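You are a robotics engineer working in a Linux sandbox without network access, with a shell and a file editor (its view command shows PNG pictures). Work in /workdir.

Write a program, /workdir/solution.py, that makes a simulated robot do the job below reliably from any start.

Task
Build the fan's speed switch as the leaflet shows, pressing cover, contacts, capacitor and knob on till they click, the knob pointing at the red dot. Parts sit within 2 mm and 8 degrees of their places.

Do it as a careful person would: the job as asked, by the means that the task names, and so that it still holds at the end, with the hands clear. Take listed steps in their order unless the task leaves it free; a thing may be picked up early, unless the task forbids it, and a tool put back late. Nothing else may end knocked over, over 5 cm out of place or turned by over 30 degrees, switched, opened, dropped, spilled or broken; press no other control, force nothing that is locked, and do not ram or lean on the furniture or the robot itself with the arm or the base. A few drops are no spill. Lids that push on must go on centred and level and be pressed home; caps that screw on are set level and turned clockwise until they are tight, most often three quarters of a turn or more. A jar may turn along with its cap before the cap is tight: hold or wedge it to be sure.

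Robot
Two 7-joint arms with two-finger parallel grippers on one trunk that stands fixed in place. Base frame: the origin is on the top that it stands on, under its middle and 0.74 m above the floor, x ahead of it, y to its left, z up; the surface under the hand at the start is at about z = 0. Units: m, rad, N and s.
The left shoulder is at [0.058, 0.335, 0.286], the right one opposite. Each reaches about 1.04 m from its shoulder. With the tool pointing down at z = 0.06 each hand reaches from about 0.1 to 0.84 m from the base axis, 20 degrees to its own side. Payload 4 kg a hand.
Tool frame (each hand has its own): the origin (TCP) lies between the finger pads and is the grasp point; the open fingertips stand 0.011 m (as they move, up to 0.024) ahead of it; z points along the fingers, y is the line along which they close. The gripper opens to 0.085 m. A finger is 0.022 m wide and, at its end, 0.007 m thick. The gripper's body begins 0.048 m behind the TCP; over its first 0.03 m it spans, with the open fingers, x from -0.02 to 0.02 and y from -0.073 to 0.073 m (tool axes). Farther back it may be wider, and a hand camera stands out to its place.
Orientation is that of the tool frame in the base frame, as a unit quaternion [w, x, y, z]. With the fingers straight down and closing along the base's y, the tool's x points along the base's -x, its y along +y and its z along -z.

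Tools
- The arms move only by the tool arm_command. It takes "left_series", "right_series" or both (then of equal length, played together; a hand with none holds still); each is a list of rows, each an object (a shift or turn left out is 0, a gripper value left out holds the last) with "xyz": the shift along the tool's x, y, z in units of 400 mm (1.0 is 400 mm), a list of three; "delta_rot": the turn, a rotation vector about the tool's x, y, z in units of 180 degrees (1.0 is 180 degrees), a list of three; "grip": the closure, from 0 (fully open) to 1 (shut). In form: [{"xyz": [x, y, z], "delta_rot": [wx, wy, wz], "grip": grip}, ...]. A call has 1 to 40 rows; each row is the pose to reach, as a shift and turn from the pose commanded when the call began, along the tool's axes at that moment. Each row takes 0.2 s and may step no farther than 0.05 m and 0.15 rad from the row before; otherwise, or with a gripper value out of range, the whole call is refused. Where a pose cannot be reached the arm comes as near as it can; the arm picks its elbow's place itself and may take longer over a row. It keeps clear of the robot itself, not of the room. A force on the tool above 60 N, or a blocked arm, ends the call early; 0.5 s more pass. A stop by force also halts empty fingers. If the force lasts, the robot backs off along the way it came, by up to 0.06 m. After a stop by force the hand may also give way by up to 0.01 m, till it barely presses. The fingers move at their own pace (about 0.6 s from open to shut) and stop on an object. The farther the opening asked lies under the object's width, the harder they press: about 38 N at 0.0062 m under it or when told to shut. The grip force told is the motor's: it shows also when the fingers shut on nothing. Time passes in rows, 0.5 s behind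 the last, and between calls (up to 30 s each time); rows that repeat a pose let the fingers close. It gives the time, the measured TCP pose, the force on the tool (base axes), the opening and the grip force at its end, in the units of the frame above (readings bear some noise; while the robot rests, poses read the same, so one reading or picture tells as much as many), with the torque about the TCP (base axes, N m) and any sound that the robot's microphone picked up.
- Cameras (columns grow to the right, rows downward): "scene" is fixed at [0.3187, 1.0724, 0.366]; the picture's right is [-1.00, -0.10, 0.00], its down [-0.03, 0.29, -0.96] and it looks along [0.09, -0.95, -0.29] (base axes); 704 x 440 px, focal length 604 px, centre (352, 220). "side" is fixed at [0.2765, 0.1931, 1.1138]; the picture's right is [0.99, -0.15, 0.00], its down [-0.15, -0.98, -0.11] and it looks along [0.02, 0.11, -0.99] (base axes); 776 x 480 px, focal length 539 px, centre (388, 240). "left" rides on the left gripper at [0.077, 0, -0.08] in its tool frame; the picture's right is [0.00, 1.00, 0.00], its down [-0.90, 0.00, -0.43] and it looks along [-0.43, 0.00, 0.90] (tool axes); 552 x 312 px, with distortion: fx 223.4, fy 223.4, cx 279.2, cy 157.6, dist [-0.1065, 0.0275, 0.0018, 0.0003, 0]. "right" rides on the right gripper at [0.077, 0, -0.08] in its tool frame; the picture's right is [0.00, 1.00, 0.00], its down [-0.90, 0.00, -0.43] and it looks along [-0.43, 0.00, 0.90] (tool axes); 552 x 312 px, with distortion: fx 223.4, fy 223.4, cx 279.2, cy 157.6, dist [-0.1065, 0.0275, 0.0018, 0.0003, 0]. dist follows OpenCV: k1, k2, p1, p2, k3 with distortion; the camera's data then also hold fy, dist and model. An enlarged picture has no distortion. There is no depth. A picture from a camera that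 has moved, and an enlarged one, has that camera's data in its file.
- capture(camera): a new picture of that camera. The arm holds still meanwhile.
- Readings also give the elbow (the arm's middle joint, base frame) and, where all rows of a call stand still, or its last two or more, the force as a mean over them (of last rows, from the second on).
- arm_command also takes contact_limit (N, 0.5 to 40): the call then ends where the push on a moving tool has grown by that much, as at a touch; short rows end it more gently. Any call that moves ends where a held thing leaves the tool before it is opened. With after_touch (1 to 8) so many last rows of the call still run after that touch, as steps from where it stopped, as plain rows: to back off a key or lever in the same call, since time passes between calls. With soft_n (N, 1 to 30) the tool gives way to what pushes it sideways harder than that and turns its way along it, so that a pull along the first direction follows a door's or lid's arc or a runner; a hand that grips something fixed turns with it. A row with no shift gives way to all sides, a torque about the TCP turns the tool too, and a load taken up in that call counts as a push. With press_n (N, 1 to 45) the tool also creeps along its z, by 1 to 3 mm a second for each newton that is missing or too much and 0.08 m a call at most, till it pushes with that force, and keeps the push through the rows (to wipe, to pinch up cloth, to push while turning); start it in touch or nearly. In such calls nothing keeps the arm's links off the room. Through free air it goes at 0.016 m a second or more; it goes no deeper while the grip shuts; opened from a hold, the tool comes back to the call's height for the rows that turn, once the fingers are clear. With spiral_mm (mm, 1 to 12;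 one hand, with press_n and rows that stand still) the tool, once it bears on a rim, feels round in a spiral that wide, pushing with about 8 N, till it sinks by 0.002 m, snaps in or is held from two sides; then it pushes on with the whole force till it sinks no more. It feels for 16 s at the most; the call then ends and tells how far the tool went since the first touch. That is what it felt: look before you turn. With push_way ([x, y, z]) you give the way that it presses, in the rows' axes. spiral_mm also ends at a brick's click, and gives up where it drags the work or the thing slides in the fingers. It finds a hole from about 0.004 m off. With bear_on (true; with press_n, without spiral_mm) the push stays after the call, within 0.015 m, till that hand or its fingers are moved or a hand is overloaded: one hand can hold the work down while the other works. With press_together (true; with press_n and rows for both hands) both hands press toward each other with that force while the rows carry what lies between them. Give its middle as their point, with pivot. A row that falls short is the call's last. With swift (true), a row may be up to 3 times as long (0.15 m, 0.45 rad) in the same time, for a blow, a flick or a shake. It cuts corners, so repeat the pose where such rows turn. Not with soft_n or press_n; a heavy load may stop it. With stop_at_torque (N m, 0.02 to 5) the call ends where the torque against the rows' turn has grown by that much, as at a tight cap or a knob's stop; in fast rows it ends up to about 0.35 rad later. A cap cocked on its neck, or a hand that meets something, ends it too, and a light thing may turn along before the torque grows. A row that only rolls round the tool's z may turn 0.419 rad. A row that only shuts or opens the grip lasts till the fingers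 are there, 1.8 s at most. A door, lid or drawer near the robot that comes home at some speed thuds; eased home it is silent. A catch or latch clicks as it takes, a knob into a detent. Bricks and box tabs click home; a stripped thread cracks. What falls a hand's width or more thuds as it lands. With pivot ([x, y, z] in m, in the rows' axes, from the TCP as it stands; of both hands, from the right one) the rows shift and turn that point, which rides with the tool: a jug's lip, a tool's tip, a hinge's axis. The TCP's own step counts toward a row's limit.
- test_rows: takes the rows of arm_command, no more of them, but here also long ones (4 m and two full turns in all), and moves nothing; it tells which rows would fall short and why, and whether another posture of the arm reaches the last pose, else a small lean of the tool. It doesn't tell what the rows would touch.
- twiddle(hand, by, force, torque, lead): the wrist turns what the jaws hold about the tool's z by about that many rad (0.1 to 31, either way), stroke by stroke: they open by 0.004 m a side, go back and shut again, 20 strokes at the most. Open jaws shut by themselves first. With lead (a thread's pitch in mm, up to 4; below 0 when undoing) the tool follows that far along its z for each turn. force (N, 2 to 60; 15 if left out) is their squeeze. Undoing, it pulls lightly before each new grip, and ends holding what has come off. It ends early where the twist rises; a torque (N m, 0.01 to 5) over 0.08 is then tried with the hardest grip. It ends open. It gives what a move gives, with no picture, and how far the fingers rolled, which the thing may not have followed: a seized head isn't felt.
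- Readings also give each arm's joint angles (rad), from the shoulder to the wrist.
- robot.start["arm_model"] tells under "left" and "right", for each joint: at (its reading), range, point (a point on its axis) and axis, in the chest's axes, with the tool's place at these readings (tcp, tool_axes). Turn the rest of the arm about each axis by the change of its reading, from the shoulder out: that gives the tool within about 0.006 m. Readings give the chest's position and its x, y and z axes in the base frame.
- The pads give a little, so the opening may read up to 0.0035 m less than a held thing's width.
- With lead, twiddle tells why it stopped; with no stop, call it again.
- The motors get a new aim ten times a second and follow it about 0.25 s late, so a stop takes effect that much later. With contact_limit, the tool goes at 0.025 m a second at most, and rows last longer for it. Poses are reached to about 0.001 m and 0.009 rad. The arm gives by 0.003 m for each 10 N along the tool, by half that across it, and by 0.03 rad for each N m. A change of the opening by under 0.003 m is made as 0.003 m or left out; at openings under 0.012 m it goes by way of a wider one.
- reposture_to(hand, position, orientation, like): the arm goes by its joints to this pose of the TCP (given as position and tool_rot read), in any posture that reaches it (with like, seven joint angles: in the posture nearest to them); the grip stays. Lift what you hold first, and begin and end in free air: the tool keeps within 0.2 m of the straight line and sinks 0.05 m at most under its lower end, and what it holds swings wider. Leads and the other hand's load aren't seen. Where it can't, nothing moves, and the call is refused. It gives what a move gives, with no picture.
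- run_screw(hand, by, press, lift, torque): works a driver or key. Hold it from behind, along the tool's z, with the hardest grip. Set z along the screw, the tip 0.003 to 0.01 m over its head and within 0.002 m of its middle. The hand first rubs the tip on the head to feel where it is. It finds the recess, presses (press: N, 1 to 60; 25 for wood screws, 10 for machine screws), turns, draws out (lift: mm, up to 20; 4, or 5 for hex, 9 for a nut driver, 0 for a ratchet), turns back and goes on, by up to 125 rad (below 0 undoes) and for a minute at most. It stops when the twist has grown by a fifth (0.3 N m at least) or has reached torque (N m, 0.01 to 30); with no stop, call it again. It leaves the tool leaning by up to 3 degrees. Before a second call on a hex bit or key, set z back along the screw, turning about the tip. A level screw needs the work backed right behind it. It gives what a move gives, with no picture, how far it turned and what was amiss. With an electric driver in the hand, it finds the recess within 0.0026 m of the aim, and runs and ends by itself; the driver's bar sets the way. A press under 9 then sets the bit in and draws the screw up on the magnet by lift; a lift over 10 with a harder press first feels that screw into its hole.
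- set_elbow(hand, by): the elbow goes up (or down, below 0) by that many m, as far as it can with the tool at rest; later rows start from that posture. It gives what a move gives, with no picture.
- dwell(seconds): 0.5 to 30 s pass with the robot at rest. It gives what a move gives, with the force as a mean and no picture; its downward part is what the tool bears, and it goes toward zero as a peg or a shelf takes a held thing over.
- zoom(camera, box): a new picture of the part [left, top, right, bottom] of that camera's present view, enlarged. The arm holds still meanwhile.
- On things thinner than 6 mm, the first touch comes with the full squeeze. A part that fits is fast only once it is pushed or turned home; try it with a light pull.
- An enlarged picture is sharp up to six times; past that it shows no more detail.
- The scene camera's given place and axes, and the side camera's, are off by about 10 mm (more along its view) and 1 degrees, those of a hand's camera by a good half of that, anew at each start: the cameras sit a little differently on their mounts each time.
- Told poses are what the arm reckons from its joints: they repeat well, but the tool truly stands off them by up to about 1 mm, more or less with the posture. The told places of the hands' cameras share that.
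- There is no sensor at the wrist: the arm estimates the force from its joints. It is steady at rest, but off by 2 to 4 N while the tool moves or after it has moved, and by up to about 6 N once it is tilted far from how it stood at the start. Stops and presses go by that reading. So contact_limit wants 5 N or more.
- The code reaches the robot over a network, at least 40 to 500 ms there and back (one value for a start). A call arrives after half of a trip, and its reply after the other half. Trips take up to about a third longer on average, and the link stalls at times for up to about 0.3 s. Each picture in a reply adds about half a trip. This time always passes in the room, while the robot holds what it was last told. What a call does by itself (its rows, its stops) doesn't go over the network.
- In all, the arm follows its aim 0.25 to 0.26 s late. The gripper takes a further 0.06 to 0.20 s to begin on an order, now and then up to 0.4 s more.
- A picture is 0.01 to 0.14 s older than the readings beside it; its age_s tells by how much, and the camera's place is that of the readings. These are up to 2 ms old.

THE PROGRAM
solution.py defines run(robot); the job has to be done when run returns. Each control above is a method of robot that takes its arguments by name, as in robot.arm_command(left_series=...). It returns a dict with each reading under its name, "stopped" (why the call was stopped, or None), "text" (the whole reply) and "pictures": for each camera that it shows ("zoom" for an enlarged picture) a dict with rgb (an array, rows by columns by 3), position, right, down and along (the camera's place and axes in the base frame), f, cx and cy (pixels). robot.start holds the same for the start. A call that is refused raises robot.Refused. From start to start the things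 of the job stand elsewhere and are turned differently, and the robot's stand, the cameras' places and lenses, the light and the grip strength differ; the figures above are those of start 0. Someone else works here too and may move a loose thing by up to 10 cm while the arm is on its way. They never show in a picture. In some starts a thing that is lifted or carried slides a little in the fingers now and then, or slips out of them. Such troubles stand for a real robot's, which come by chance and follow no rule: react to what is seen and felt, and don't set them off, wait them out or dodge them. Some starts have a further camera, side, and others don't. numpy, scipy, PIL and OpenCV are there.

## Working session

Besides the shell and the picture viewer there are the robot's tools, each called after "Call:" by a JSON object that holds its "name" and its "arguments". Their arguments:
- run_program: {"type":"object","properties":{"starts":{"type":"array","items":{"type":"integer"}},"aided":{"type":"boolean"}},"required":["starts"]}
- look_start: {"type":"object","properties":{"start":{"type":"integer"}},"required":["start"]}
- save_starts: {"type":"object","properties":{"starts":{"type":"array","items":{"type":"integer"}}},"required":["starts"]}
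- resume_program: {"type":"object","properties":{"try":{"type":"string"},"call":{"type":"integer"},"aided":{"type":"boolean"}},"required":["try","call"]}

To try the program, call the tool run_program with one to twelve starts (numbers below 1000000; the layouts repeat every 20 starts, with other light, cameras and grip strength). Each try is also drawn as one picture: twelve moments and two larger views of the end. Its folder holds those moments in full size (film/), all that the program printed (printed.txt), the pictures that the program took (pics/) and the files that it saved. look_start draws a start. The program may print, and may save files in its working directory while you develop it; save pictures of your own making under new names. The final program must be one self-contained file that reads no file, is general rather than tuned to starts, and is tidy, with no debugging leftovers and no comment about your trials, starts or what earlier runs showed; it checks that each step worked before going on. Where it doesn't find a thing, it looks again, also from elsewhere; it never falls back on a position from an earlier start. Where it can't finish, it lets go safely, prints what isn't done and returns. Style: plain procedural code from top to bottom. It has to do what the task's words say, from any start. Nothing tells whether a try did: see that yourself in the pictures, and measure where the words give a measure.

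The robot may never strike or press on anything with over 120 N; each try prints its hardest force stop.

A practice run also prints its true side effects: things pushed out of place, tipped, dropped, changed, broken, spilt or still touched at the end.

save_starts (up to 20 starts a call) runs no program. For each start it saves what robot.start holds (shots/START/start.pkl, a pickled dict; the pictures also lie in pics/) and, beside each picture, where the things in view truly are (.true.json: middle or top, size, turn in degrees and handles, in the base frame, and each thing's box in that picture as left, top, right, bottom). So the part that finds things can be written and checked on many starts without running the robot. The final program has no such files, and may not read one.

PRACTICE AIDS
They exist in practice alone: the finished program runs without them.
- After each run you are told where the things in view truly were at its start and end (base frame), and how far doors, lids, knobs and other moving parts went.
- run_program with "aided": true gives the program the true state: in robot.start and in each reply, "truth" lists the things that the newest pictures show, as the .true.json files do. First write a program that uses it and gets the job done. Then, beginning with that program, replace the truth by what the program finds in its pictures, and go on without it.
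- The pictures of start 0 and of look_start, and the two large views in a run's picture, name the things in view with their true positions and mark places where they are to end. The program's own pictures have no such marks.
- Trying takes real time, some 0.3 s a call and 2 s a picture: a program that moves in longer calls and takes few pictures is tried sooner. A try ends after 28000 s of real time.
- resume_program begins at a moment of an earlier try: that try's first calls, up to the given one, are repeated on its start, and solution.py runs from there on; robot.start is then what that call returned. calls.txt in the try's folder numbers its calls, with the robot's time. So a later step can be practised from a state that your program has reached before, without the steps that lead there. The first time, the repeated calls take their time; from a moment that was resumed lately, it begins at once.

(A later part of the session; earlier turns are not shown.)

```bash
cd /workdir; cat src/p10_base.py src/p20_mesh.py src/p30_parts.py src/p40_fit.py
```

```text
"""Builds the fan's speed switch: latch bar, springs, keys, cover, contacts, capacitor, knob.

Parts are found by fitting the edges of simple 3D shapes to the hand cameras' pictures. Each part is
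measured again in the fingers, together with the fan foot, before it is set in its place.
Poses are 4x4 matrices in metres; shapes are drawn in millimetres, with the origin under their middle.
"""
from itertools import product

import cv2
import numpy as np
from scipy.optimize import least_squares
from scipy.spatial.transform import Rotation

MM = 0.001
UP = np.array([0.0, 0.0, 1.0])


# ---------------------------------------------------------------- poses

def wrap(angle):
    return (angle + np.pi) % (2 * np.pi) - np.pi


def unit(v):
    return v / np.maximum(np.linalg.norm(v, axis=-1, keepdims=True), 1e-12)


def pose(position=(0, 0, 0), rotation=np.eye(3)):
    T = np.eye(4)
    T[:3, :3], T[:3, 3] = rotation, position
    return T


def turn(vector):
    return Rotation.from_rotvec(vector).as_matrix()


def turn_of(rotation):
    return Rotation.from_matrix(rotation[:3, :3]).as_rotvec()


def upright(x, y, z, yaw):
    return pose((x, y, z), turn((0, 0, yaw)))


def yaw_of(T):
    return np.arctan2(T[1, 0] - T[0, 1], T[0, 0] + T[1, 1])


def inverse(T):
    return pose(-T[:3, :3].T @ T[:3, 3], T[:3, :3].T)


def apply(T, points):
    return np.asarray(points) @ T[:3, :3].T + T[:3, 3]


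def shifted(T, shift):
    return pose(T[:3, 3] + shift, T[:3, :3])


def raised(T, height):
    return shifted(T, height * UP)


def turned(T, yaw):
    return T @ upright(0, 0, 0, yaw)


def nudged(T, step):
    """T moved by a shift and a turn (six numbers) in its own axes."""
    return T @ pose(step[:3], turn(step[3:]))


def difference(A, B):
    """The six numbers that nudge A onto B."""
    D = inverse(A) @ B
    return np.r_[D[:3, 3], turn_of(D)]


# ---------------------------------------------------------------- shapes

def oblong(width, depth, z, radius=0.0, x=0.0, y=0.0, slope=0.0):
    """A level (or sloping) rectangle, with round corners if a radius is given."""
    points = []
    for corner, (sx, sy) in enumerate(((1, 1), (-1, 1), (-1, -1), (1, -1))):
        for a in np.pi / 2 * (corner + np.linspace(0, 1, 5 if radius else 1)):
            v = sy * (depth / 2 - radius) + radius * np.sin(a)
            points.append((x + sx * (width / 2 - radius) + radius * np.cos(a), y + v, z + slope * v))
    return np.array(points)


def circle(radius, z, x=0.0, y=0.0, corners=32):
    a = np.arange(corners) * 2 * np.pi / corners
    return np.stack([x + radius * np.cos(a), y + radius * np.sin(a), np.full(corners, z)], 1)


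def solid(*rings, sharp=0.6):
    """The closed surface through a stack of rings: its triangles, and its edges with their faces' normals."""
    a = np.array(rings) * MM
    b = np.roll(a, -1, axis=1)
    sides = unit(np.cross(b[1:] - a[:-1], a[1:] - b[:-1]))
    caps = [np.broadcast_to(sign * unit(np.cross(a[i], b[i]).sum(0)), a[:1].shape) for i, sign in ((0, -1), (-1, 1))]
    faces = np.concatenate([caps[0], sides, caps[1]])
    edges = np.concatenate([np.stack([a, b], 2), np.stack([a[:-1], a[1:]], 2)]).reshape(-1, 2, 3)
    normals = np.concatenate([np.stack([faces[:-1], faces[1:]], 2),
                              np.stack([sides, np.roll(sides, 1, axis=1)], 2)]).reshape(-1, 2, 3)
    hubs = np.broadcast_to(a.mean(1, keepdims=True), a.shape)
    triangles = np.concatenate([np.stack([a[:-1], b[:-1], b[1:]], 2), np.stack([a[:-1], b[1:], a[1:]], 2),
                                np.stack([hubs[:1], b[:1], a[:1]], 2), np.stack([hubs[-1:], a[-1:], b[-1:]], 2)])
    creases = 0.6 * ((normals[:, 0] * normals[:, 1]).sum(1) < np.cos(sharp))
    return {'triangles': triangles.reshape(-1, 3, 3), 'edges': edges, 'normals': normals, 'creases': creases}


def box(width, depth, bottom, top, x=0.0, y=0.0):
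    return solid(oblong(width, depth, bottom, x=x, y=y), oblong(width, depth, top, x=x, y=y))


def marking(outline):
    """An outline drawn on a face that looks up."""
    a = np.array(outline) * MM
    return {'triangles': np.zeros((0, 3, 3)), 'edges': np.stack([a, np.roll(a, -1, axis=0)], 1),
            'normals': np.tile(UP, (len(a), 2, 1)), 'creases': np.ones(len(a))}


def joined(*pieces):
    return {key: np.concatenate([piece[key] for piece in pieces]) for key in pieces[0]}


def moved(shape, T):
    return {**shape, 'triangles': apply(T, shape['triangles']), 'edges': apply(T, shape['edges']),
            'normals': shape['normals'] @ T[:3, :3].T}


def finger_reach(opening):
    """How far the fingertips stand ahead of the TCP."""
    return np.sqrt(0.0575 ** 2 - (opening / 2 - 0.0055) ** 2) - 0.033


def finger_shape(opening, grown=0.0):
    tip, gap = finger_reach(opening) / MM, opening / MM / 2
    pieces = []
    for side in (-1, 1):
        pad = ((22, 37.3), (22, 4), (19.6, 1.2), (14, 0))
        pieces.append(solid(*[oblong(w + 2 * grown, 6.6 + 2 * grown, tip - z + grown, y=side * (gap + 3.3))
                              for w, z in pad]))
        back = ((14, 22, 70), (14, 12, 32), (12, 7.2, 26), (12, 7.1, 8.4), (12, 4.9, 4.8))
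        pieces.append(solid(*[oblong(w + 2 * grown, t + 2 * grown, tip - z + grown, y=side * (gap + 6.6 + t / 2))
                              for w, t, z in back]))
    return joined(*pieces)


# ---------------------------------------------------------------- the parts and the leaflet's steps

DECK, POST_TOP, POST_X, POST_Y, DIAL = 24.0, 50.0, (-39, -13, 13, 39), -45.0, (58.0, 51.0)
TRAY_FLOOR, TRAY_DISTANCE, TRAY_DEPTH, TRAY_COLOUR = 3.5 * MM, 0.24, 0.02, (150, 170, 145)
FRONT_AND_BACK, SIDES, ALL_ROUND = (0, np.pi), (np.pi / 2, -np.pi / 2), np.arange(12) * np.pi / 6


def socket(width, depth, x, y, height, wall, lead):
    rims = ((wall, 0), (wall, height), (lead, height), (0, height - 1.25), (0, 0))
    return solid(*[oblong(width + 2 * out, depth + 2 * out, DECK + z, x=x, y=y) for out, z in rims])


def foot_fittings():
    """What stands on the fan foot: posts, latch channel, sockets, the knob's shaft and its dial."""
    posts = [solid(oblong(4, 8, DECK, x=x, y=POST_Y), oblong(4, 8, POST_TOP - 1.4, x=x, y=POST_Y),
                   oblong(1.2, 5.2, POST_TOP, x=x, y=POST_Y)) for x in POST_X]
    contacts = [socket(12.5, 14.5, x, 11, 7, 2.3, 1.3) for x in POST_X[1:]]
    shaft = solid(*[circle(r, z, *DIAL, corners=16) for r, z in ((3, DECK), (3, 35.7), (1.8, 36.9))])
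    ticks = [marking(oblong(4.5, 0.9, DECK, x=23) @ turn((0, 0, k * np.pi / 6)).T + (*DIAL, 0)) for k in range(12)]
    return joined(*posts, socket(104.6, 10.6, 0, -21, 4, 2.1, 2.1), *contacts, socket(38.6, 20.6, -56, 49, 8, 2.5, 1.3),
                  shaft, *ticks)


def foot_outline():
    outline = oblong(188, 161, DECK, 21)
    outline[:, 0] *= 1 + outline[:, 1] / 2100
    return marking(outline)


def key_shape(dots):
    rims = ((0, 3), (0.1, 22.4), (0.5, 23.9), (1.6, 25), (3.1, 25.4))
    body = solid(*[oblong(15.9 - 2 * inset, 25.1 - 2 * inset, z, 4.9 - inset) for inset, z in rims], sharp=0.7)
    marks = [circle(1.85, 25.4, y=5.2 * (i - (dots - 1) / 2), corners=16) for i in range(dots)]
    marks = marks or [circle(3.6, 25.4, corners=16), circle(2.55, 25.4, corners=16)]
    return joined(solid(oblong(20, 29, 0, 3), oblong(20, 29, 3, 3)), body, *map(marking, marks))


def bar_shape():
    return joined(box(104, 10, 0, 2), box(104, 2.3, 2, 10.2), *[box(13, 2.3, 10.2, 15.9, x=x) for x in POST_X])


def cover_shape():
    return joined(solid(oblong(120, 57, 0, 4), oblong(120, 57, 19.8, 4)),
                  *[marking(oblong(17.2, 26.2, 19.8, 4, x=x, y=-8)) for x in POST_X])


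def contact_shape():
    return joined(box(12, 14, 0, 15.6), *[box(7, 0.9, 15.6, 23.5, y=y) for y in (3.5, -3.5)])


def knob_shape():
    return joined(solid(circle(15.7, 0), circle(15.6, 17.2), circle(14.05, 18.7), sharp=0.5),
                  marking(oblong(2.7, 12, 18.7, y=-7)))


FITTINGS = foot_fittings()
FOOT = joined(FITTINGS, foot_outline())
KEYS = {'red key': 'red', 'white key': 'grey', 'yellow key': 'yellow', 'blue key': 'blue'}

# period: the turn after which the part looks the same; grips: the tool's headings at which it can be held;
# width: its width between the fingers; tip: the height of the fingertips over its underside.
KINDS = {
    'latch bar': dict(shape=bar_shape(), size=(104, 10, 16), period=np.pi, tints='grey dark',
                      grips=FRONT_AND_BACK, width=2.4, tip=6),
    'spring': dict(shape=solid(circle(6.05, 0.8), circle(6.05, 12), circle(5, 12), circle(5, 0.8)),
                   size=(12, 12, 13), period=0, tints='grey dark', grips=FRONT_AND_BACK, width=12, tip=4),
    'cover': dict(shape=cover_shape(), size=(120, 57, 20), period=2 * np.pi, tints='grey',
                  grips=FRONT_AND_BACK, width=57, tip=9.5),
    'contact': dict(shape=contact_shape(), size=(12, 14, 24), period=np.pi, tints='brown yellow',
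                    grips=SIDES, width=12, tip=10),
    'capacitor': dict(shape=box(38.1, 20.1, 0, 27.8), size=(38, 20, 29), period=np.pi, tints='grey dark',
                      grips=FRONT_AND_BACK, width=20, tip=13),
    'knob': dict(shape=knob_shape(), size=(32, 32, 19), period=2 * np.pi, tints='cream glare',
                 grips=ALL_ROUND, width=31.5, tip=5),
    **{key: dict(shape=key_shape(dots), size=(20, 29, 25), period=np.pi, tints=tint,
                 grips=FRONT_AND_BACK, width=25, tip=10) for dots, (key, tint) in enumerate(KEYS.items())},
}

# place: on the foot; entry: the height over it at which the part meets its guide; guided: the height at which it
# can be let go; release: how far the fingers have room to open; thumbs: their gap for pressing it home.
STEPS = [
    dict(kind='latch bar', place=(0, -21, DECK), entry=4, guided=1.4, release=6),
    *[dict(kind='spring', place=(x, POST_Y, DECK), entry=26, guided=17, release=4) for x in POST_X],
    *[dict(kind=key, place=(x, POST_Y, DECK + 13), entry=13, guided=5, release=6) for key, x in zip(KEYS, POST_X)],
    dict(kind='cover', place=(0, -37, DECK), entry=38, guided=5, release=6, thumbs=47),
    *[dict(kind='contact', place=(x, 11, DECK), entry=7, guided=3.6, release=3.2, thumbs=0) for x in POST_X[1:]],
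    dict(kind='capacitor', place=(-56, 49, DECK), entry=8, guided=6.4, release=6, thumbs=0),
    dict(kind='knob', place=(*DIAL, DECK), entry=13, guided=6, release=6, thumbs=0),
]


# ---------------------------------------------------------------- fitting shapes to pictures

def view_of(picture, camera):
    """A picture without distortion, prepared for edge finding, seen from the pose camera."""
    rgb = picture['rgb']
    f, centre = picture['f'], np.array([picture['cx'], picture['cy']]) - 0.5
    if picture.get('dist') is not None:
        K = np.array([[f, 0, centre[0]], [0, picture.get('fy', f), centre[1]], [0, 0, 1]])
        square = np.array([[f, 0, centre[0]], [0, f, centre[1]], [0, 0, 1]])
        rgb = cv2.undistort(rgb, K, np.array(picture['dist'], float), None, square)
    tones = cv2.GaussianBlur(rgb.astype(np.float32), (0, 0), 0.7)
    return {'rgb': rgb, 'tones': tones, 'f': f, 'centre': centre, 'camera': camera,
            'size': np.array(rgb.shape[1::-1])}


def project(view, points):
    """Pixels and depths of points given in the base frame."""
    q = apply(inverse(view['camera']), points)
    depth = np.maximum(q[..., 2], 1e-3)
    return view['centre'] + view['f'] * q[..., :2] / depth[..., None], depth


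def on_plane(view, pixels, z):
    """Where the rays through these pixels meet the level z."""
    xy = (np.asarray(pixels, float) - view['centre']) / view['f']
    rays = np.concatenate([xy, np.ones_like(xy[..., :1])], -1) @ view['camera'][:3, :3].T
    origin = view['camera'][:3, 3]
    return origin + rays * ((z - origin[2]) / np.minimum(rays[..., 2:], -1e-6))


def in_picture(view, pixels, margin=3):
    return ((pixels >= margin) & (pixels <= view['size'] - 1 - margin)).all(-1)


def hidden(view, points, things):
    """Which points lie behind one of the things, each a shape with its pose."""
    pixels, depth = project(view, points)
    covered = np.zeros(len(points), bool)
    if not len(points):
        return covered
    spots = np.c_[pixels, np.ones(len(pixels))].T
    for shape, T in things:
        corners, depths = project(view, apply(T, shape['triangles']))
        u, v = corners[:, 1] - corners[:, 0], corners[:, 2] - corners[:, 0]
        keep = ((u[:, 0] * v[:, 1] - u[:, 1] * v[:, 0] < -0.05) & (depths.min(1) > 0.01)
                & (corners.max(1) > pixels.min(0)).all(1) & (corners.min(1) < pixels.max(0)).all(1))
        if keep.any():
            frames = np.concatenate([corners[keep], np.ones((keep.sum(), 3, 1))], 2).transpose(0, 2, 1)
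            shares = np.linalg.inv(frames) @ spots
            nearness = (shares / depths[keep][:, :, None]).sum(1)
            covered |= ((shares.min(1) > -1e-6) & (nearness * (depth - 0.4 * MM) > 1)).any(0)
    return covered


def balanced(weights, directions):
    """The weights, with more for edges of a rare direction: they alone fix a long part along its length."""
    common = ((directions @ directions.T) ** 2) ** 4 @ weights
    fair = weights / (common + 0.05 * weights.sum()) ** 0.8
    return fair * weights.sum() / max(fair.sum(), 1e-9)


def edge_points(view, shape, T, others=(), count=400):
    """Points along the shape's visible edges, in its own frame: place, direction and weight."""
    eye = apply(inverse(T), view['camera'][:3, 3])
    edges = shape['edges']
    facing = ((eye - edges.mean(1))[:, None] * shape['normals']).sum(2) > 0
    weights = np.where(facing[:, 0] != facing[:, 1], 1.0, shape['creases'] * facing[:, 0])
    ends = project(view, apply(T, edges))[0]
    keep = (weights > 0) & (ends.max(1) > 0).all(1) & (ends.min(1) < view['size']).all(1)
    index = np.flatnonzero(keep)
    lengths = np.minimum(np.linalg.norm(ends[index, 1] - ends[index, 0], axis=1), view['size'][0])
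    reach = np.r_[0, np.cumsum(lengths)]
    spacing = max(reach[-1] / count, 2.0)
    stations = np.arange(spacing / 2, reach[-1], spacing)
    which = np.searchsorted(reach, stations) - 1
    share, index = (stations - reach[which]) / lengths[which], index[which]
    along = edges[index, 1] - edges[index, 0]
    points = edges[index, 0] + share[:, None] * along
    world = apply(T, points)
    seen = in_picture(view, project(view, world)[0]) & ~hidden(view, world, [(shape, T), *others])
    ends, weights = ends[index[seen]], weights[index[seen]]
    return {'at': points[seen], 'along': unit(along[seen]), 'weight': balanced(weights, unit(ends[:, 1] - ends[:, 0]))}


def image_edges(view, points, T):
    """Pixels of the edge points, and the unit normals of the edges there."""
    pixels = project(view, apply(T, points['at']))[0]
    along = unit(project(view, apply(T, points['at'] + 1e-4 * points['along']))[0] - pixels)
    return pixels, np.stack([-along[:, 1], along[:, 0]], 1)


def match_edges(view, pixels, normals, reach):
    """For each point, the offset in pixels to the best edge across it, and that edge's strength (0 to 1)."""
    steps = np.arange(-np.ceil(reach) - 2, np.ceil(reach) + 2.1, 0.5)
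    tangents = np.stack([normals[:, 1], -normals[:, 0]], 1)
    line = pixels[:, None] + steps[None, :, None] * normals[:, None]
    profile = 0
    for side in (-1.5, 0, 1.5):
        spots = (line + side * tangents[:, None]).astype(np.float32)
        profile = profile + cv2.remap(view['tones'], spots, None, cv2.INTER_LINEAR, None, cv2.BORDER_REPLICATE) / 3
    slope = np.linalg.norm(profile[:, 2:] - profile[:, :-2], axis=2)
    before, here, after = slope[:, :-2], slope[:, 1:-1], slope[:, 2:]
    offsets = steps[2:-2] + 0.25 * (before - after) / np.minimum(before - 2 * here + after, -1e-9)
    contrast = here / (profile[:, 2:-2].mean(2) + 40)
    strength = np.where((here >= before) & (here > after), contrast ** 2 / (contrast ** 2 + 0.05 ** 2), 0)
    liking = strength * contrast ** 0.25 * np.exp(-0.5 * (np.clip(offsets, -99, 99) / (0.6 * reach)) ** 2)
    best = np.arange(len(pixels)), liking.argmax(1)
    return np.clip(offsets[best], -reach - 2, reach + 2), strength[best]


def edge_rates(view, points, T, normals):
    """How far each edge point moves across its edge, in pixels, for each of the six nudges of T."""
    M = inverse(view['camera']) @ T
    q = apply(M, points['at'])
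    across = np.c_[normals, -(normals * q[:, :2]).sum(1) / q[:, 2]] * (view['f'] / q[:, 2:]) @ M[:3, :3]
    return np.c_[across, np.cross(points['at'], across)]


def refine(view, shape, T, prior, spread, others=(), reaches=(6, 4, 3, 2, 2, 1.5, 1.5), count=500):
    """Fits T to the picture's edges, held to the pose prior by the six spreads. Gives the pose and its quality."""
    firmness = np.diag(1 / np.square(spread))
    quality = 0.0
    for i, reach in enumerate(reaches):
        if i % 3 == 0:
            points = edge_points(view, shape, T, others, count)
            if len(points['at']) < 12:
                return T, 0.0
        pixels, normals = image_edges(view, points, T)
        offsets, strength = match_edges(view, pixels, normals, reach)
        rates = edge_rates(view, points, T, normals)
        error, step = difference(prior, T), np.zeros(6)
        for _ in range(4):
            misfit = (offsets - rates @ step) / (0.5 * reach)
            weights = points['weight'] * strength / (1 + misfit ** 2) ** 2 * 60 / len(offsets)
            weighted = rates.T * weights
            step = np.linalg.solve(weighted @ rates + firmness, weighted @ offsets - firmness @ error)
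        T = nudged(T, step)
        agree = strength * np.exp(-0.5 * ((offsets - rates @ step) / 1.2) ** 2)
        quality = float((points['weight'] * agree).sum() / points['weight'].sum())
    return T, quality
```

```bash
cd /workdir; cat src/p45_search.py src/p47_colour.py src/p55_cameras.py src/p70_foot.py
```

```text
def edge_field(view, cell):
    """The picture's edges on a grid of cell pixels: strength as length, twice the direction as angle."""
    small = cv2.resize(view['tones'], None, fx=1 / cell, fy=1 / cell, interpolation=cv2.INTER_AREA)
    gx, gy = cv2.Sobel(small, -1, 1, 0, scale=0.125), cv2.Sobel(small, -1, 0, 1, scale=0.125)
    xx, xy, yy = (gx * gx).sum(2), (gx * gy).sum(2), (gy * gy).sum(2)
    contrast = np.sqrt(xx + yy) / (small.mean(2) + 40)
    field = np.dstack([xx - yy, 2 * xy]) * (contrast / (contrast + 0.08) / (xx + yy + 1e-6))[..., None]
    field = np.pad(cv2.GaussianBlur(field, (0, 0), 0.5), ((1, 1), (1, 1), (0, 0)))
    return np.ascontiguousarray(field, np.float32).view(np.complex64)[..., 0]


def search(view, shape, guesses, shifts, step, others, best, count=200):
    """Tries each guessed pose at each shift (spaced by step). Gives the best distinct poses."""
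    depth = project(view, guesses[0][:3, 3] + shifts.mean(0))[1]
    cell = max(1.0, 0.8 * step * view['f'] / depth)
    field = edge_field(view, cell)
    back = inverse(view['camera'])
    moves = (shifts @ back[:3, :3].T).astype(np.float32)
    scores = np.zeros((len(guesses), len(shifts)))
    for i, T in enumerate(guesses):
        points = edge_points(view, shape, T, others, count)
        if len(points['at']) < 12:
            continue
        normals = image_edges(view, points, T)[1]
        wanted = (points['weight'] * (normals[:, 0] - 1j * normals[:, 1]) ** 2).astype(np.complex64)
        q = apply(back @ T, points['at']).astype(np.float32)
        scale = np.float32(view['f'] / cell) / (q[:, 2] + moves[:, 2:])
        u, v = [np.clip((q[:, k] + moves[:, k:k + 1]) * scale + np.float32((view['centre'][k] + 0.5) / cell + 1),
                        0, field.shape[1 - k] - 1).astype(np.int32) for k in (0, 1)]
        scores[i] = (field[v, u] @ wanted).real / points['weight'].sum()
    corners = shape['edges'][::max(1, len(shape['edges']) // 20), 0]
    found = []
    for flat in np.argsort(-scores, axis=None)[:3000]:
        i, k = divmod(flat, len(shifts))
        T = shifted(guesses[i], shifts[k])
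        spots = apply(T, corners)
        if all(np.linalg.norm(spots - other, axis=1).max() > 2.5 * step for _, other in found):
            found.append((T, spots))
            if len(found) == best:
                break
    return [T for T, _ in found]


def grid(first, second, step):
    """Shifts over the rectangle that two vectors and their opposites span."""
    a, b = [np.linspace(-1, 1, 2 * int(np.ceil(np.linalg.norm(v) / step)) + 1) for v in (first, second)]
    return (a[:, None, None] * np.array(first) + b[:, None] * np.array(second)).reshape(-1, 3)


def fits_of(view, shape, guesses, shifts, step, spread, others=(), best=4):
    """The few poses that fit the picture best among the guesses and shifts, each with its quality."""
    first = np.clip(1.3 * step * view['f'] / project(view, guesses[0][:3, 3])[1], 3, 12)
    return [refine(view, shape, T, T, spread, others, np.geomspace(first, 1.5, 6))
            for T in search(view, shape, guesses, shifts, step, others, best)]


def locate(view, shape, guesses, shifts, step, spread, others=()):
    return max(fits_of(view, shape, guesses, shifts, step, spread, others), key=lambda fit: fit[1])


# ---------------------------------------------------------------- colours

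# Hue, its half range, and the least and most saturation.
COLOURS = {'teal': (189, 14, 0.45, 1), 'green': (108, 52, 0.09, 0.4)}
# Logarithms of red and of blue to green, taken against the trays' colour.
TINTS = {'green': (0, 0), 'grey': (0.11, 0.1), 'cream': (0.16, -0.05), 'wood': (0.31, -0.12), 'brown': (0.45, -0.2),
         'red': (0.9, 0), 'yellow': (0.32, -0.8), 'blue': (-0.15, 0.55), 'teal': (-0.7, 0.2)}


def hsv_of(rgb):
    """Hue in degrees, saturation and value."""
    rgb = np.asarray(rgb, np.float32)
    return np.moveaxis(cv2.cvtColor(rgb.reshape(-1, 1, 3) / 255, cv2.COLOR_RGB2HSV).reshape(rgb.shape), -1, 0)


def colour_is(name, rgb):
    hue, saturation, value = hsv_of(rgb)
    middle, half, least, most = COLOURS[name]
    off_hue = abs((hue - middle + 180) % 360 - 180)
    return (off_hue <= half) & (saturation >= least) & (saturation <= most) & (value > 0.1)


def tray_tone(view):
    """The trays' colour in this picture, as logarithms; None if it shows too little of them."""
    green = colour_is('green', view['tones'])
    return np.log(np.median(view['tones'][green], 0) + 4) if green.mean() > 0.04 else None


def tint_masks(view):
    """For each tint, the pixels of a mosaic that have it. Taken against the trays' colour, tints bear no cast."""
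    tones = cv2.GaussianBlur(view['tones'], (0, 0), 1)
    logs = np.log(tones + 4) - view['tray tone']
    red, blue = logs[..., 0] - logs[..., 1], logs[..., 2] - logs[..., 1]
    nearest = np.argmin([np.hypot(red - a, blue - b) for a, b in TINTS.values()], 0)
    masks = {name: nearest == i for i, name in enumerate(TINTS)}
    masks['brown'] |= masks['wood'] & (share_within(masks['wood'], 30) < 0.3)
    masks['dark'] = tones[..., 1] < 0.42 * cv2.medianBlur(view['rgb'][..., 1].copy(), 121)
    masks['glare'] = tones.max(2) > 245
    return masks


def silhouette(view, things):
    mask = np.zeros(view['rgb'].shape[:2], np.uint8)
    for shape, T in things:
        pixels, depths = project(view, apply(T, shape['triangles']))
        for corners in np.clip(pixels[depths.min(1) > 0.01], -9999, 9999).round().astype(np.int32):
            cv2.fillConvexPoly(mask, corners, 1)
    return mask > 0


def distance_to(mask):
    return cv2.distanceTransform((~mask).astype(np.uint8), cv2.DIST_L2, 3)


def colours_at(view, points):
    """The picture's colours at a grid of points; black where it doesn't show them."""
    pixels, depth = project(view, points)
    pixels = np.where(depth[..., None] > 0.01, np.clip(pixels, -9, 9999), -9).astype(np.float32)
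    return cv2.remap(view['tones'], pixels, None, cv2.INTER_LINEAR)


def level_grid(centre, half, cell, z):
    steps = np.arange(-round(half / cell), round(half / cell) + 1) * cell
    x, y = np.meshgrid(centre[0] + steps, centre[1] + steps, indexing='ij')
    return np.dstack([x, y, np.full_like(x, z)])


def share_within(mask, radius):
    """For each cell, the share of the cells within the radius that the mask holds."""
    disc = cv2.getStructuringElement(cv2.MORPH_ELLIPSE, (2 * round(radius) + 1,) * 2).astype(np.float32)
    return cv2.filter2D(mask.astype(np.float32), -1, disc / disc.sum(), borderType=cv2.BORDER_CONSTANT)


def rough_foot(views):
    """How surely (0 to 3) the pictures show the teal foot between its two trays, and roughly where."""
    cell = 0.01
    floor = level_grid((0.2, 0), 0.8, cell, 0.015)
    colours = [colours_at(view, floor) for view in views]
    teal, green = [np.max([share_within(colour_is(name, rgb), 0.085 / cell) for rgb in colours], 0)
                   for name in ('teal', 'green')]
    best = 0.0, np.eye(4)
    for yaw in np.arange(0, np.pi, np.pi / 60):
        x, y = TRAY_DISTANCE / cell * np.array([np.cos(yaw), np.sin(yaw)])
        trays = [cv2.warpAffine(green, np.array([[1, 0, side * y], [0, 1, side * x]]), green.shape) for side in (-1, 1)]
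        score = teal * (1 + sum(trays))
        if score.max() > best[0]:
            x, y, _ = floor[np.unravel_index(score.argmax(), score.shape)]
            best = score.max(), upright(x, y, 0, yaw)
    return best


# ---------------------------------------------------------------- the cameras

MOSAIC_CELL = 0.45 * MM


def told_pose(picture):
    axes = np.stack([picture['right'], picture['down'], picture['along']], 1)
    return pose(picture['position'], Rotation.from_matrix(axes).as_matrix())


def fixed_views(pictures):
    return [view_of(picture, told_pose(picture)) for picture in pictures]


def hand_view(hand, picture):
    """A hand camera's picture, with the tool's pose, the camera's corrected pose and the fingers in it."""
    tool = tool_pose(hand)
    view = view_of(picture, tool @ now['mount'][hand])
    view.update({'tool': tool, 'fingers': (finger_shape(opening(hand), 0.4), tool), 'tray tone': now['tone'][hand]})
    return view


def wide_view(hand):
    view = hand_view(hand, ask('capture', camera=hand)['pictures'][hand])
    if tray_tone(view) is not None:
        now['tone'][hand] = view['tray tone'] = tray_tone(view)
    return view


def lens_pixels(hand, points):
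    """Where points fall in the hand camera's plain picture, and that picture's size."""
    lens = now['lens'][hand]
    q = apply(inverse(tool_pose(hand) @ now['mount'][hand]), points)
    xy = q[:, :2] / np.maximum(q[:, 2:], 0.01)
    r2 = np.minimum((xy ** 2).sum(1, keepdims=True), 2)
    k1, k2 = lens.get('dist', (0, 0))[:2]
    size = np.array(lens['rgb'].shape[1::-1])
    return np.clip(lens['f'] * xy * (1 + k1 * r2 + k2 * r2 ** 2) + (lens['cx'], lens['cy']), 0, size), size


def enlarged(hand, middle, half, size):
    middle = np.clip(middle, half, size - half)
    edges = np.r_[middle - half, middle + half].round().astype(int).tolist()
    return hand_view(hand, ask('zoom', camera=hand, box=edges)['pictures']['zoom'])


def look_at(hand, points, margin):
    """An enlarged picture from the hand's camera that shows the points with a margin round them."""
    padded = np.asarray(points)[:, None] + margin * np.r_[np.eye(3), -np.eye(3)]
    pixels, size = lens_pixels(hand, padded.reshape(-1, 3))
    low, high = pixels.min(0), pixels.max(0)
    return enlarged(hand, (low + high) / 2, size / 2 * np.clip(((high - low) / size).max(), 1 / 6, 0.98), size)


def mosaic(hand, centre, half):
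    """A sharp view straight down on a square of the table, pieced together from enlarged pictures."""
    cell, enlargement = MOSAIC_CELL, 2.5
    pixels, size = lens_pixels(hand, level_grid(centre, half, half / 4, 0).reshape(-1, 3))
    low, high, reach = pixels.min(0), pixels.max(0), size / 2 / enlargement
    counts = np.ceil(np.maximum(high - low - 2 * reach, 0) / (1.85 * reach)).astype(int) + 1
    columns, rows = [np.linspace(low[k] + reach[k], high[k] - reach[k], counts[k]) for k in (0, 1)]
    pieces = [enlarged(hand, np.array([u, v]), reach, size) for u in columns for v in rows]
    floor = level_grid(centre, half, cell, 0)
    total, weights = 0, 1e-6
    for piece in pieces:
        spots = project(piece, floor)[0]
        weight = np.clip(np.minimum(spots - 2, piece['size'] - 3 - spots).min(-1, keepdims=True), 0, 20)
        total, weights = total + weight * colours_at({**piece, 'tones': piece['rgb']}, floor), weights + weight
    eye = pieces[0]['camera'][:3, 3]
    flat = {'rgb': (total / weights).astype(np.uint8), 'f': eye[2] / cell,
            'cx': (eye[1] - floor[0, 0, 1]) / cell + 0.5, 'cy': (eye[0] - floor[0, 0, 0]) / cell + 0.5}
    view = view_of(flat, pose(eye, [[0, 1, 0], [1, 0, 0], [0, 0, -1]]))
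    view.update({key: pieces[0][key] for key in ('tool', 'fingers', 'tray tone')}, shown=weights[..., 0] > 1)
    return view


# ---------------------------------------------------------------- finding the foot

def box_corners(T, width, depth, bottom, top):
    return apply(T, np.array(list(product((-width / 2, width / 2), (-depth / 2, depth / 2), (bottom, top)))) * MM)


def fitting_corners(foot):
    return box_corners(foot, 165, 125, DECK, DECK + 10) + apply(pose(rotation=foot[:3, :3]), (0, 0.01, 0))


def seat_of(step):
    """The part's place, in the foot's axes. The knob's pointer, along its -y, is to point at the red dot."""
    return upright(*np.array(step['place']) * MM, now['dot'] + np.pi / 2 if step['kind'] == 'knob' else 0)


def placed_things(foot, but=None):
    return [(KINDS[step['kind']]['shape'], foot @ seat_of(step)) for step in now['placed'] if step != but]


def at_depths(view, guesses, count, step=0.005):
    """The guesses, and each of them nearer to the camera and farther from it by up to count steps."""
    ray = unit(guesses[0][:3, 3] - view['camera'][:3, 3])
    return [shifted(T, k * step * ray) for T in guesses for k in sorted(range(-count, count + 1), key=abs)]


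def search_foot(hand):
    """Looks for the foot in the hand camera's whole picture. Gives its pose, or None."""
    sure, rough = rough_foot([wide_view(hand)])
    if sure < 0.2:
        return None
    view = look_at(hand, box_corners(rough, 200, 200, 0, DECK), 0.02)
    shape = joined(FOOT, *[moved(*thing) for thing in placed_things(np.eye(4))])
    guesses = [upright(*rough[:2, 3], 0, yaw) for yaw in np.arange(0, 2 * np.pi, 0.07)]
    guesses = at_depths(view, guesses, 0 if hand in now['calibrated'] else 1, 0.012)
    T, quality = locate(view, shape, guesses, grid((0.045, 0, 0), (0, 0.045, 0), 3 * MM), 3 * MM,
                        (0.01, 0.01, 0.01, 0.02, 0.02, 0.05), [view['fingers'], *held_things(hand)])
    return T if quality > 0.45 else None


def find_foot(hand):
    """Finds the foot with the hand's camera: from over the place where it is thought to be, then from round there."""
    for shift in ((0, 0), (0, -0.08), (-0.18, 0), (0.18, 0), (-0.3, -0.08), (0.3, -0.08)):
        try:
            go_over(hand, apply(now['foot'], (*shift, 0)), gap=None if now['held'] else FULL_OPENING)
        except Trouble:
            continue
        T = search_foot(hand)
        if T is not None:
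            now['foot'] = upright(*T[:2, 3], 0, yaw_of(T))
            return
    raise Trouble('the fan foot is not to be seen')


def solve_mount(hand, sightings):
    """Finds how the camera sits on the hand, and the foot on the table. Tells whether the sightings agree on that."""
    marks = box_corners(np.eye(4), 140, 110, DECK, POST_TOP)

    def misfits(x):
        foot = now['foot'] @ upright(x[6], x[7], 0, x[8])
        errors = [x[:6] / (0.02, 0.02, 0.02, 0.03, 0.03, 0.03)]
        for view, T in sightings:
            corrected = {**view, 'camera': nudged(view['camera'], x[:6])}
            errors.append((project(corrected, apply(foot, marks))[0] - project(view, apply(T, marks))[0]).ravel())
        return np.concatenate(errors)

    fit = least_squares(misfits, np.zeros(9), x_scale=0.001, loss='soft_l1')
    if np.sqrt(np.mean(fit.fun[6:] ** 2)) > 1.5:
        return False
    now['mount'][hand] = nudged(now['mount'][hand], fit.x[:6])
    now['foot'] = now['foot'] @ upright(fit.x[6], fit.x[7], 0, fit.x[8])
    now['calibrated'].add(hand)
    return True


def find_red_dot(sightings):
    """The direction from the knob's shaft to the red dot, in the foot's axes."""
    angles = np.arange(360) * np.pi / 180
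    ring = np.array([circle(radius, DECK, *DIAL, corners=360) for radius in np.arange(21, 27)]) * MM
    colours = np.array([colours_at(view, apply(T, ring)) for view, T in sightings])
    redness = np.maximum((colours[..., 0] - colours[..., 1]) / (colours.sum(-1) + 30) - 0.1, 0).sum((0, 1))
    if redness.max() < 0.5:
        raise Trouble('the red dot is not to be seen')
    near = np.cos(angles - angles[redness.argmax()]) > 0.95
    return np.angle((near * redness * np.exp(1j * angles)).sum())


def calibrate(hand):
    """Measures the camera's true place on the hand by looking at the foot from all round. Gives those sightings."""
    for attempt in range(3):
        find_foot(hand)
        middle = apply(now['foot'], (0, -0.01 * attempt, 0.14))
        sign = np.sign(wrist_roll(hand, now['aim'][hand])) or 1
        sightings = []
        for roll in sign * np.array([2.2, 0.75, -0.75, -2.2]):
            goal = pointing_down(middle, bearing(hand, middle)[1] + np.pi + roll)
            if not reachable(hand, goal):
                continue
            travel(hand, goal)
            view = look_at(hand, fitting_corners(now['foot']), 0.015)
            others = [view['fingers'], *placed_things(now['foot'])]
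            guesses = at_depths(view, [turned(now['foot'], yaw) for yaw in np.arange(-2, 3) * 0.017], 5)
            T, quality = locate(view, FOOT, guesses, grid((0.036, 0, 0), (0, 0.036, 0), 1.5 * MM), 1.5 * MM,
                                (0.01, 0.01, 0.01, 0.02, 0.02, 0.03), others)
            T, quality = refine(view, FITTINGS, T, T, (0.01, 0.01, 0.01, 0.03, 0.03, 0.03),
                                [view['fingers'], *placed_things(T)], (3, 3, 2, 2, 1.5, 1.5, 1.5), 900)
            if quality > 0.55:
                sightings.append((view, T))
        if len(sightings) >= 3 and solve_mount(hand, sightings):
            return sightings
    raise Trouble('the %s camera could not be calibrated' % hand)


def take_over(hand):
    """Makes this hand the working one."""
    if now['hand'] != hand:
        park(other(hand))
        now['hand'] = hand
    if hand not in now['calibrated']:
        stand_upright(hand)
        sightings = calibrate(hand)
        if 'dot' not in now:
            now['dot'] = find_red_dot(sightings)


def note_bench(T):
    """Notes the middle of the work, with x along the wall and y toward it. The trays are expected left and right."""
    now.update(bench=T, trays=[apply(T, (side * TRAY_DISTANCE, TRAY_DEPTH, 0)) for side in (-1, 1)])


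def find_trays(hand):
    """Looks at both trays from high over the foot. The line between them runs along the wall."""
    go_over(hand, now['foot'][:3, 3], 0.26, dislike=lambda heading: 2 * abs(np.cos(heading - yaw_of(now['bench']))))
    view = wide_view(hand)
    for i, place in enumerate(now['trays']):
        floor = level_grid(place, 0.2, 0.005, TRAY_FLOOR)
        share = share_within(colour_is('green', colours_at(view, floor)), 0.125 / 0.005)
        if share.max() > 0.3:
            now['trays'][i] = floor[share > 0.95 * share.max()].mean(0)
    x, y, _ = now['trays'][1] - now['trays'][0]
    now['bench'] = upright(*np.mean(now['trays'], 0)[:2], 0, np.arctan2(y, x)) @ pose((0, -TRAY_DEPTH, 0))


def nearest_hand(place):
    return min(HANDS, key=lambda hand: bearing(hand, place)[0])


def set_out(robot):
    """Finds the work, first roughly and then from near, and brings the arms to where they can begin."""
    pictures = list(robot.start['pictures'].values())
    sure, bench = rough_foot(fixed_views(pictures))
    draw_in(other(nearest_hand(bench[:3, 3])))
    draw_in(nearest_hand(bench[:3, 3]))
    if sure < 1:
        pictures += [ask('capture', camera=name)['pictures'][name] for name in robot.start['pictures']]
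        sure, bench = rough_foot(fixed_views(pictures))
    if sure < 0.05:
        raise Trouble('the fan foot is not to be seen')
    now['hand'] = hand = nearest_hand(bench[:3, 3])
    if apply(inverse(bench), (*now['base'][hand] / 2, 0))[1] > 0:
        bench = turned(bench, np.pi)
    note_bench(bench)
    now['foot'] = bench
    stand_upright(hand)
    find_foot(hand)
    agree = np.cos(yaw_of(bench) - yaw_of(now['foot'])) > 0.9
    note_bench(pose(now['foot'][:3, 3], (bench if agree else now['foot'])[:3, :3]))
    take_over(hand)
    find_trays(hand)
    park(other(hand))
    now['unseen'] = now['trays'][::-1]
```

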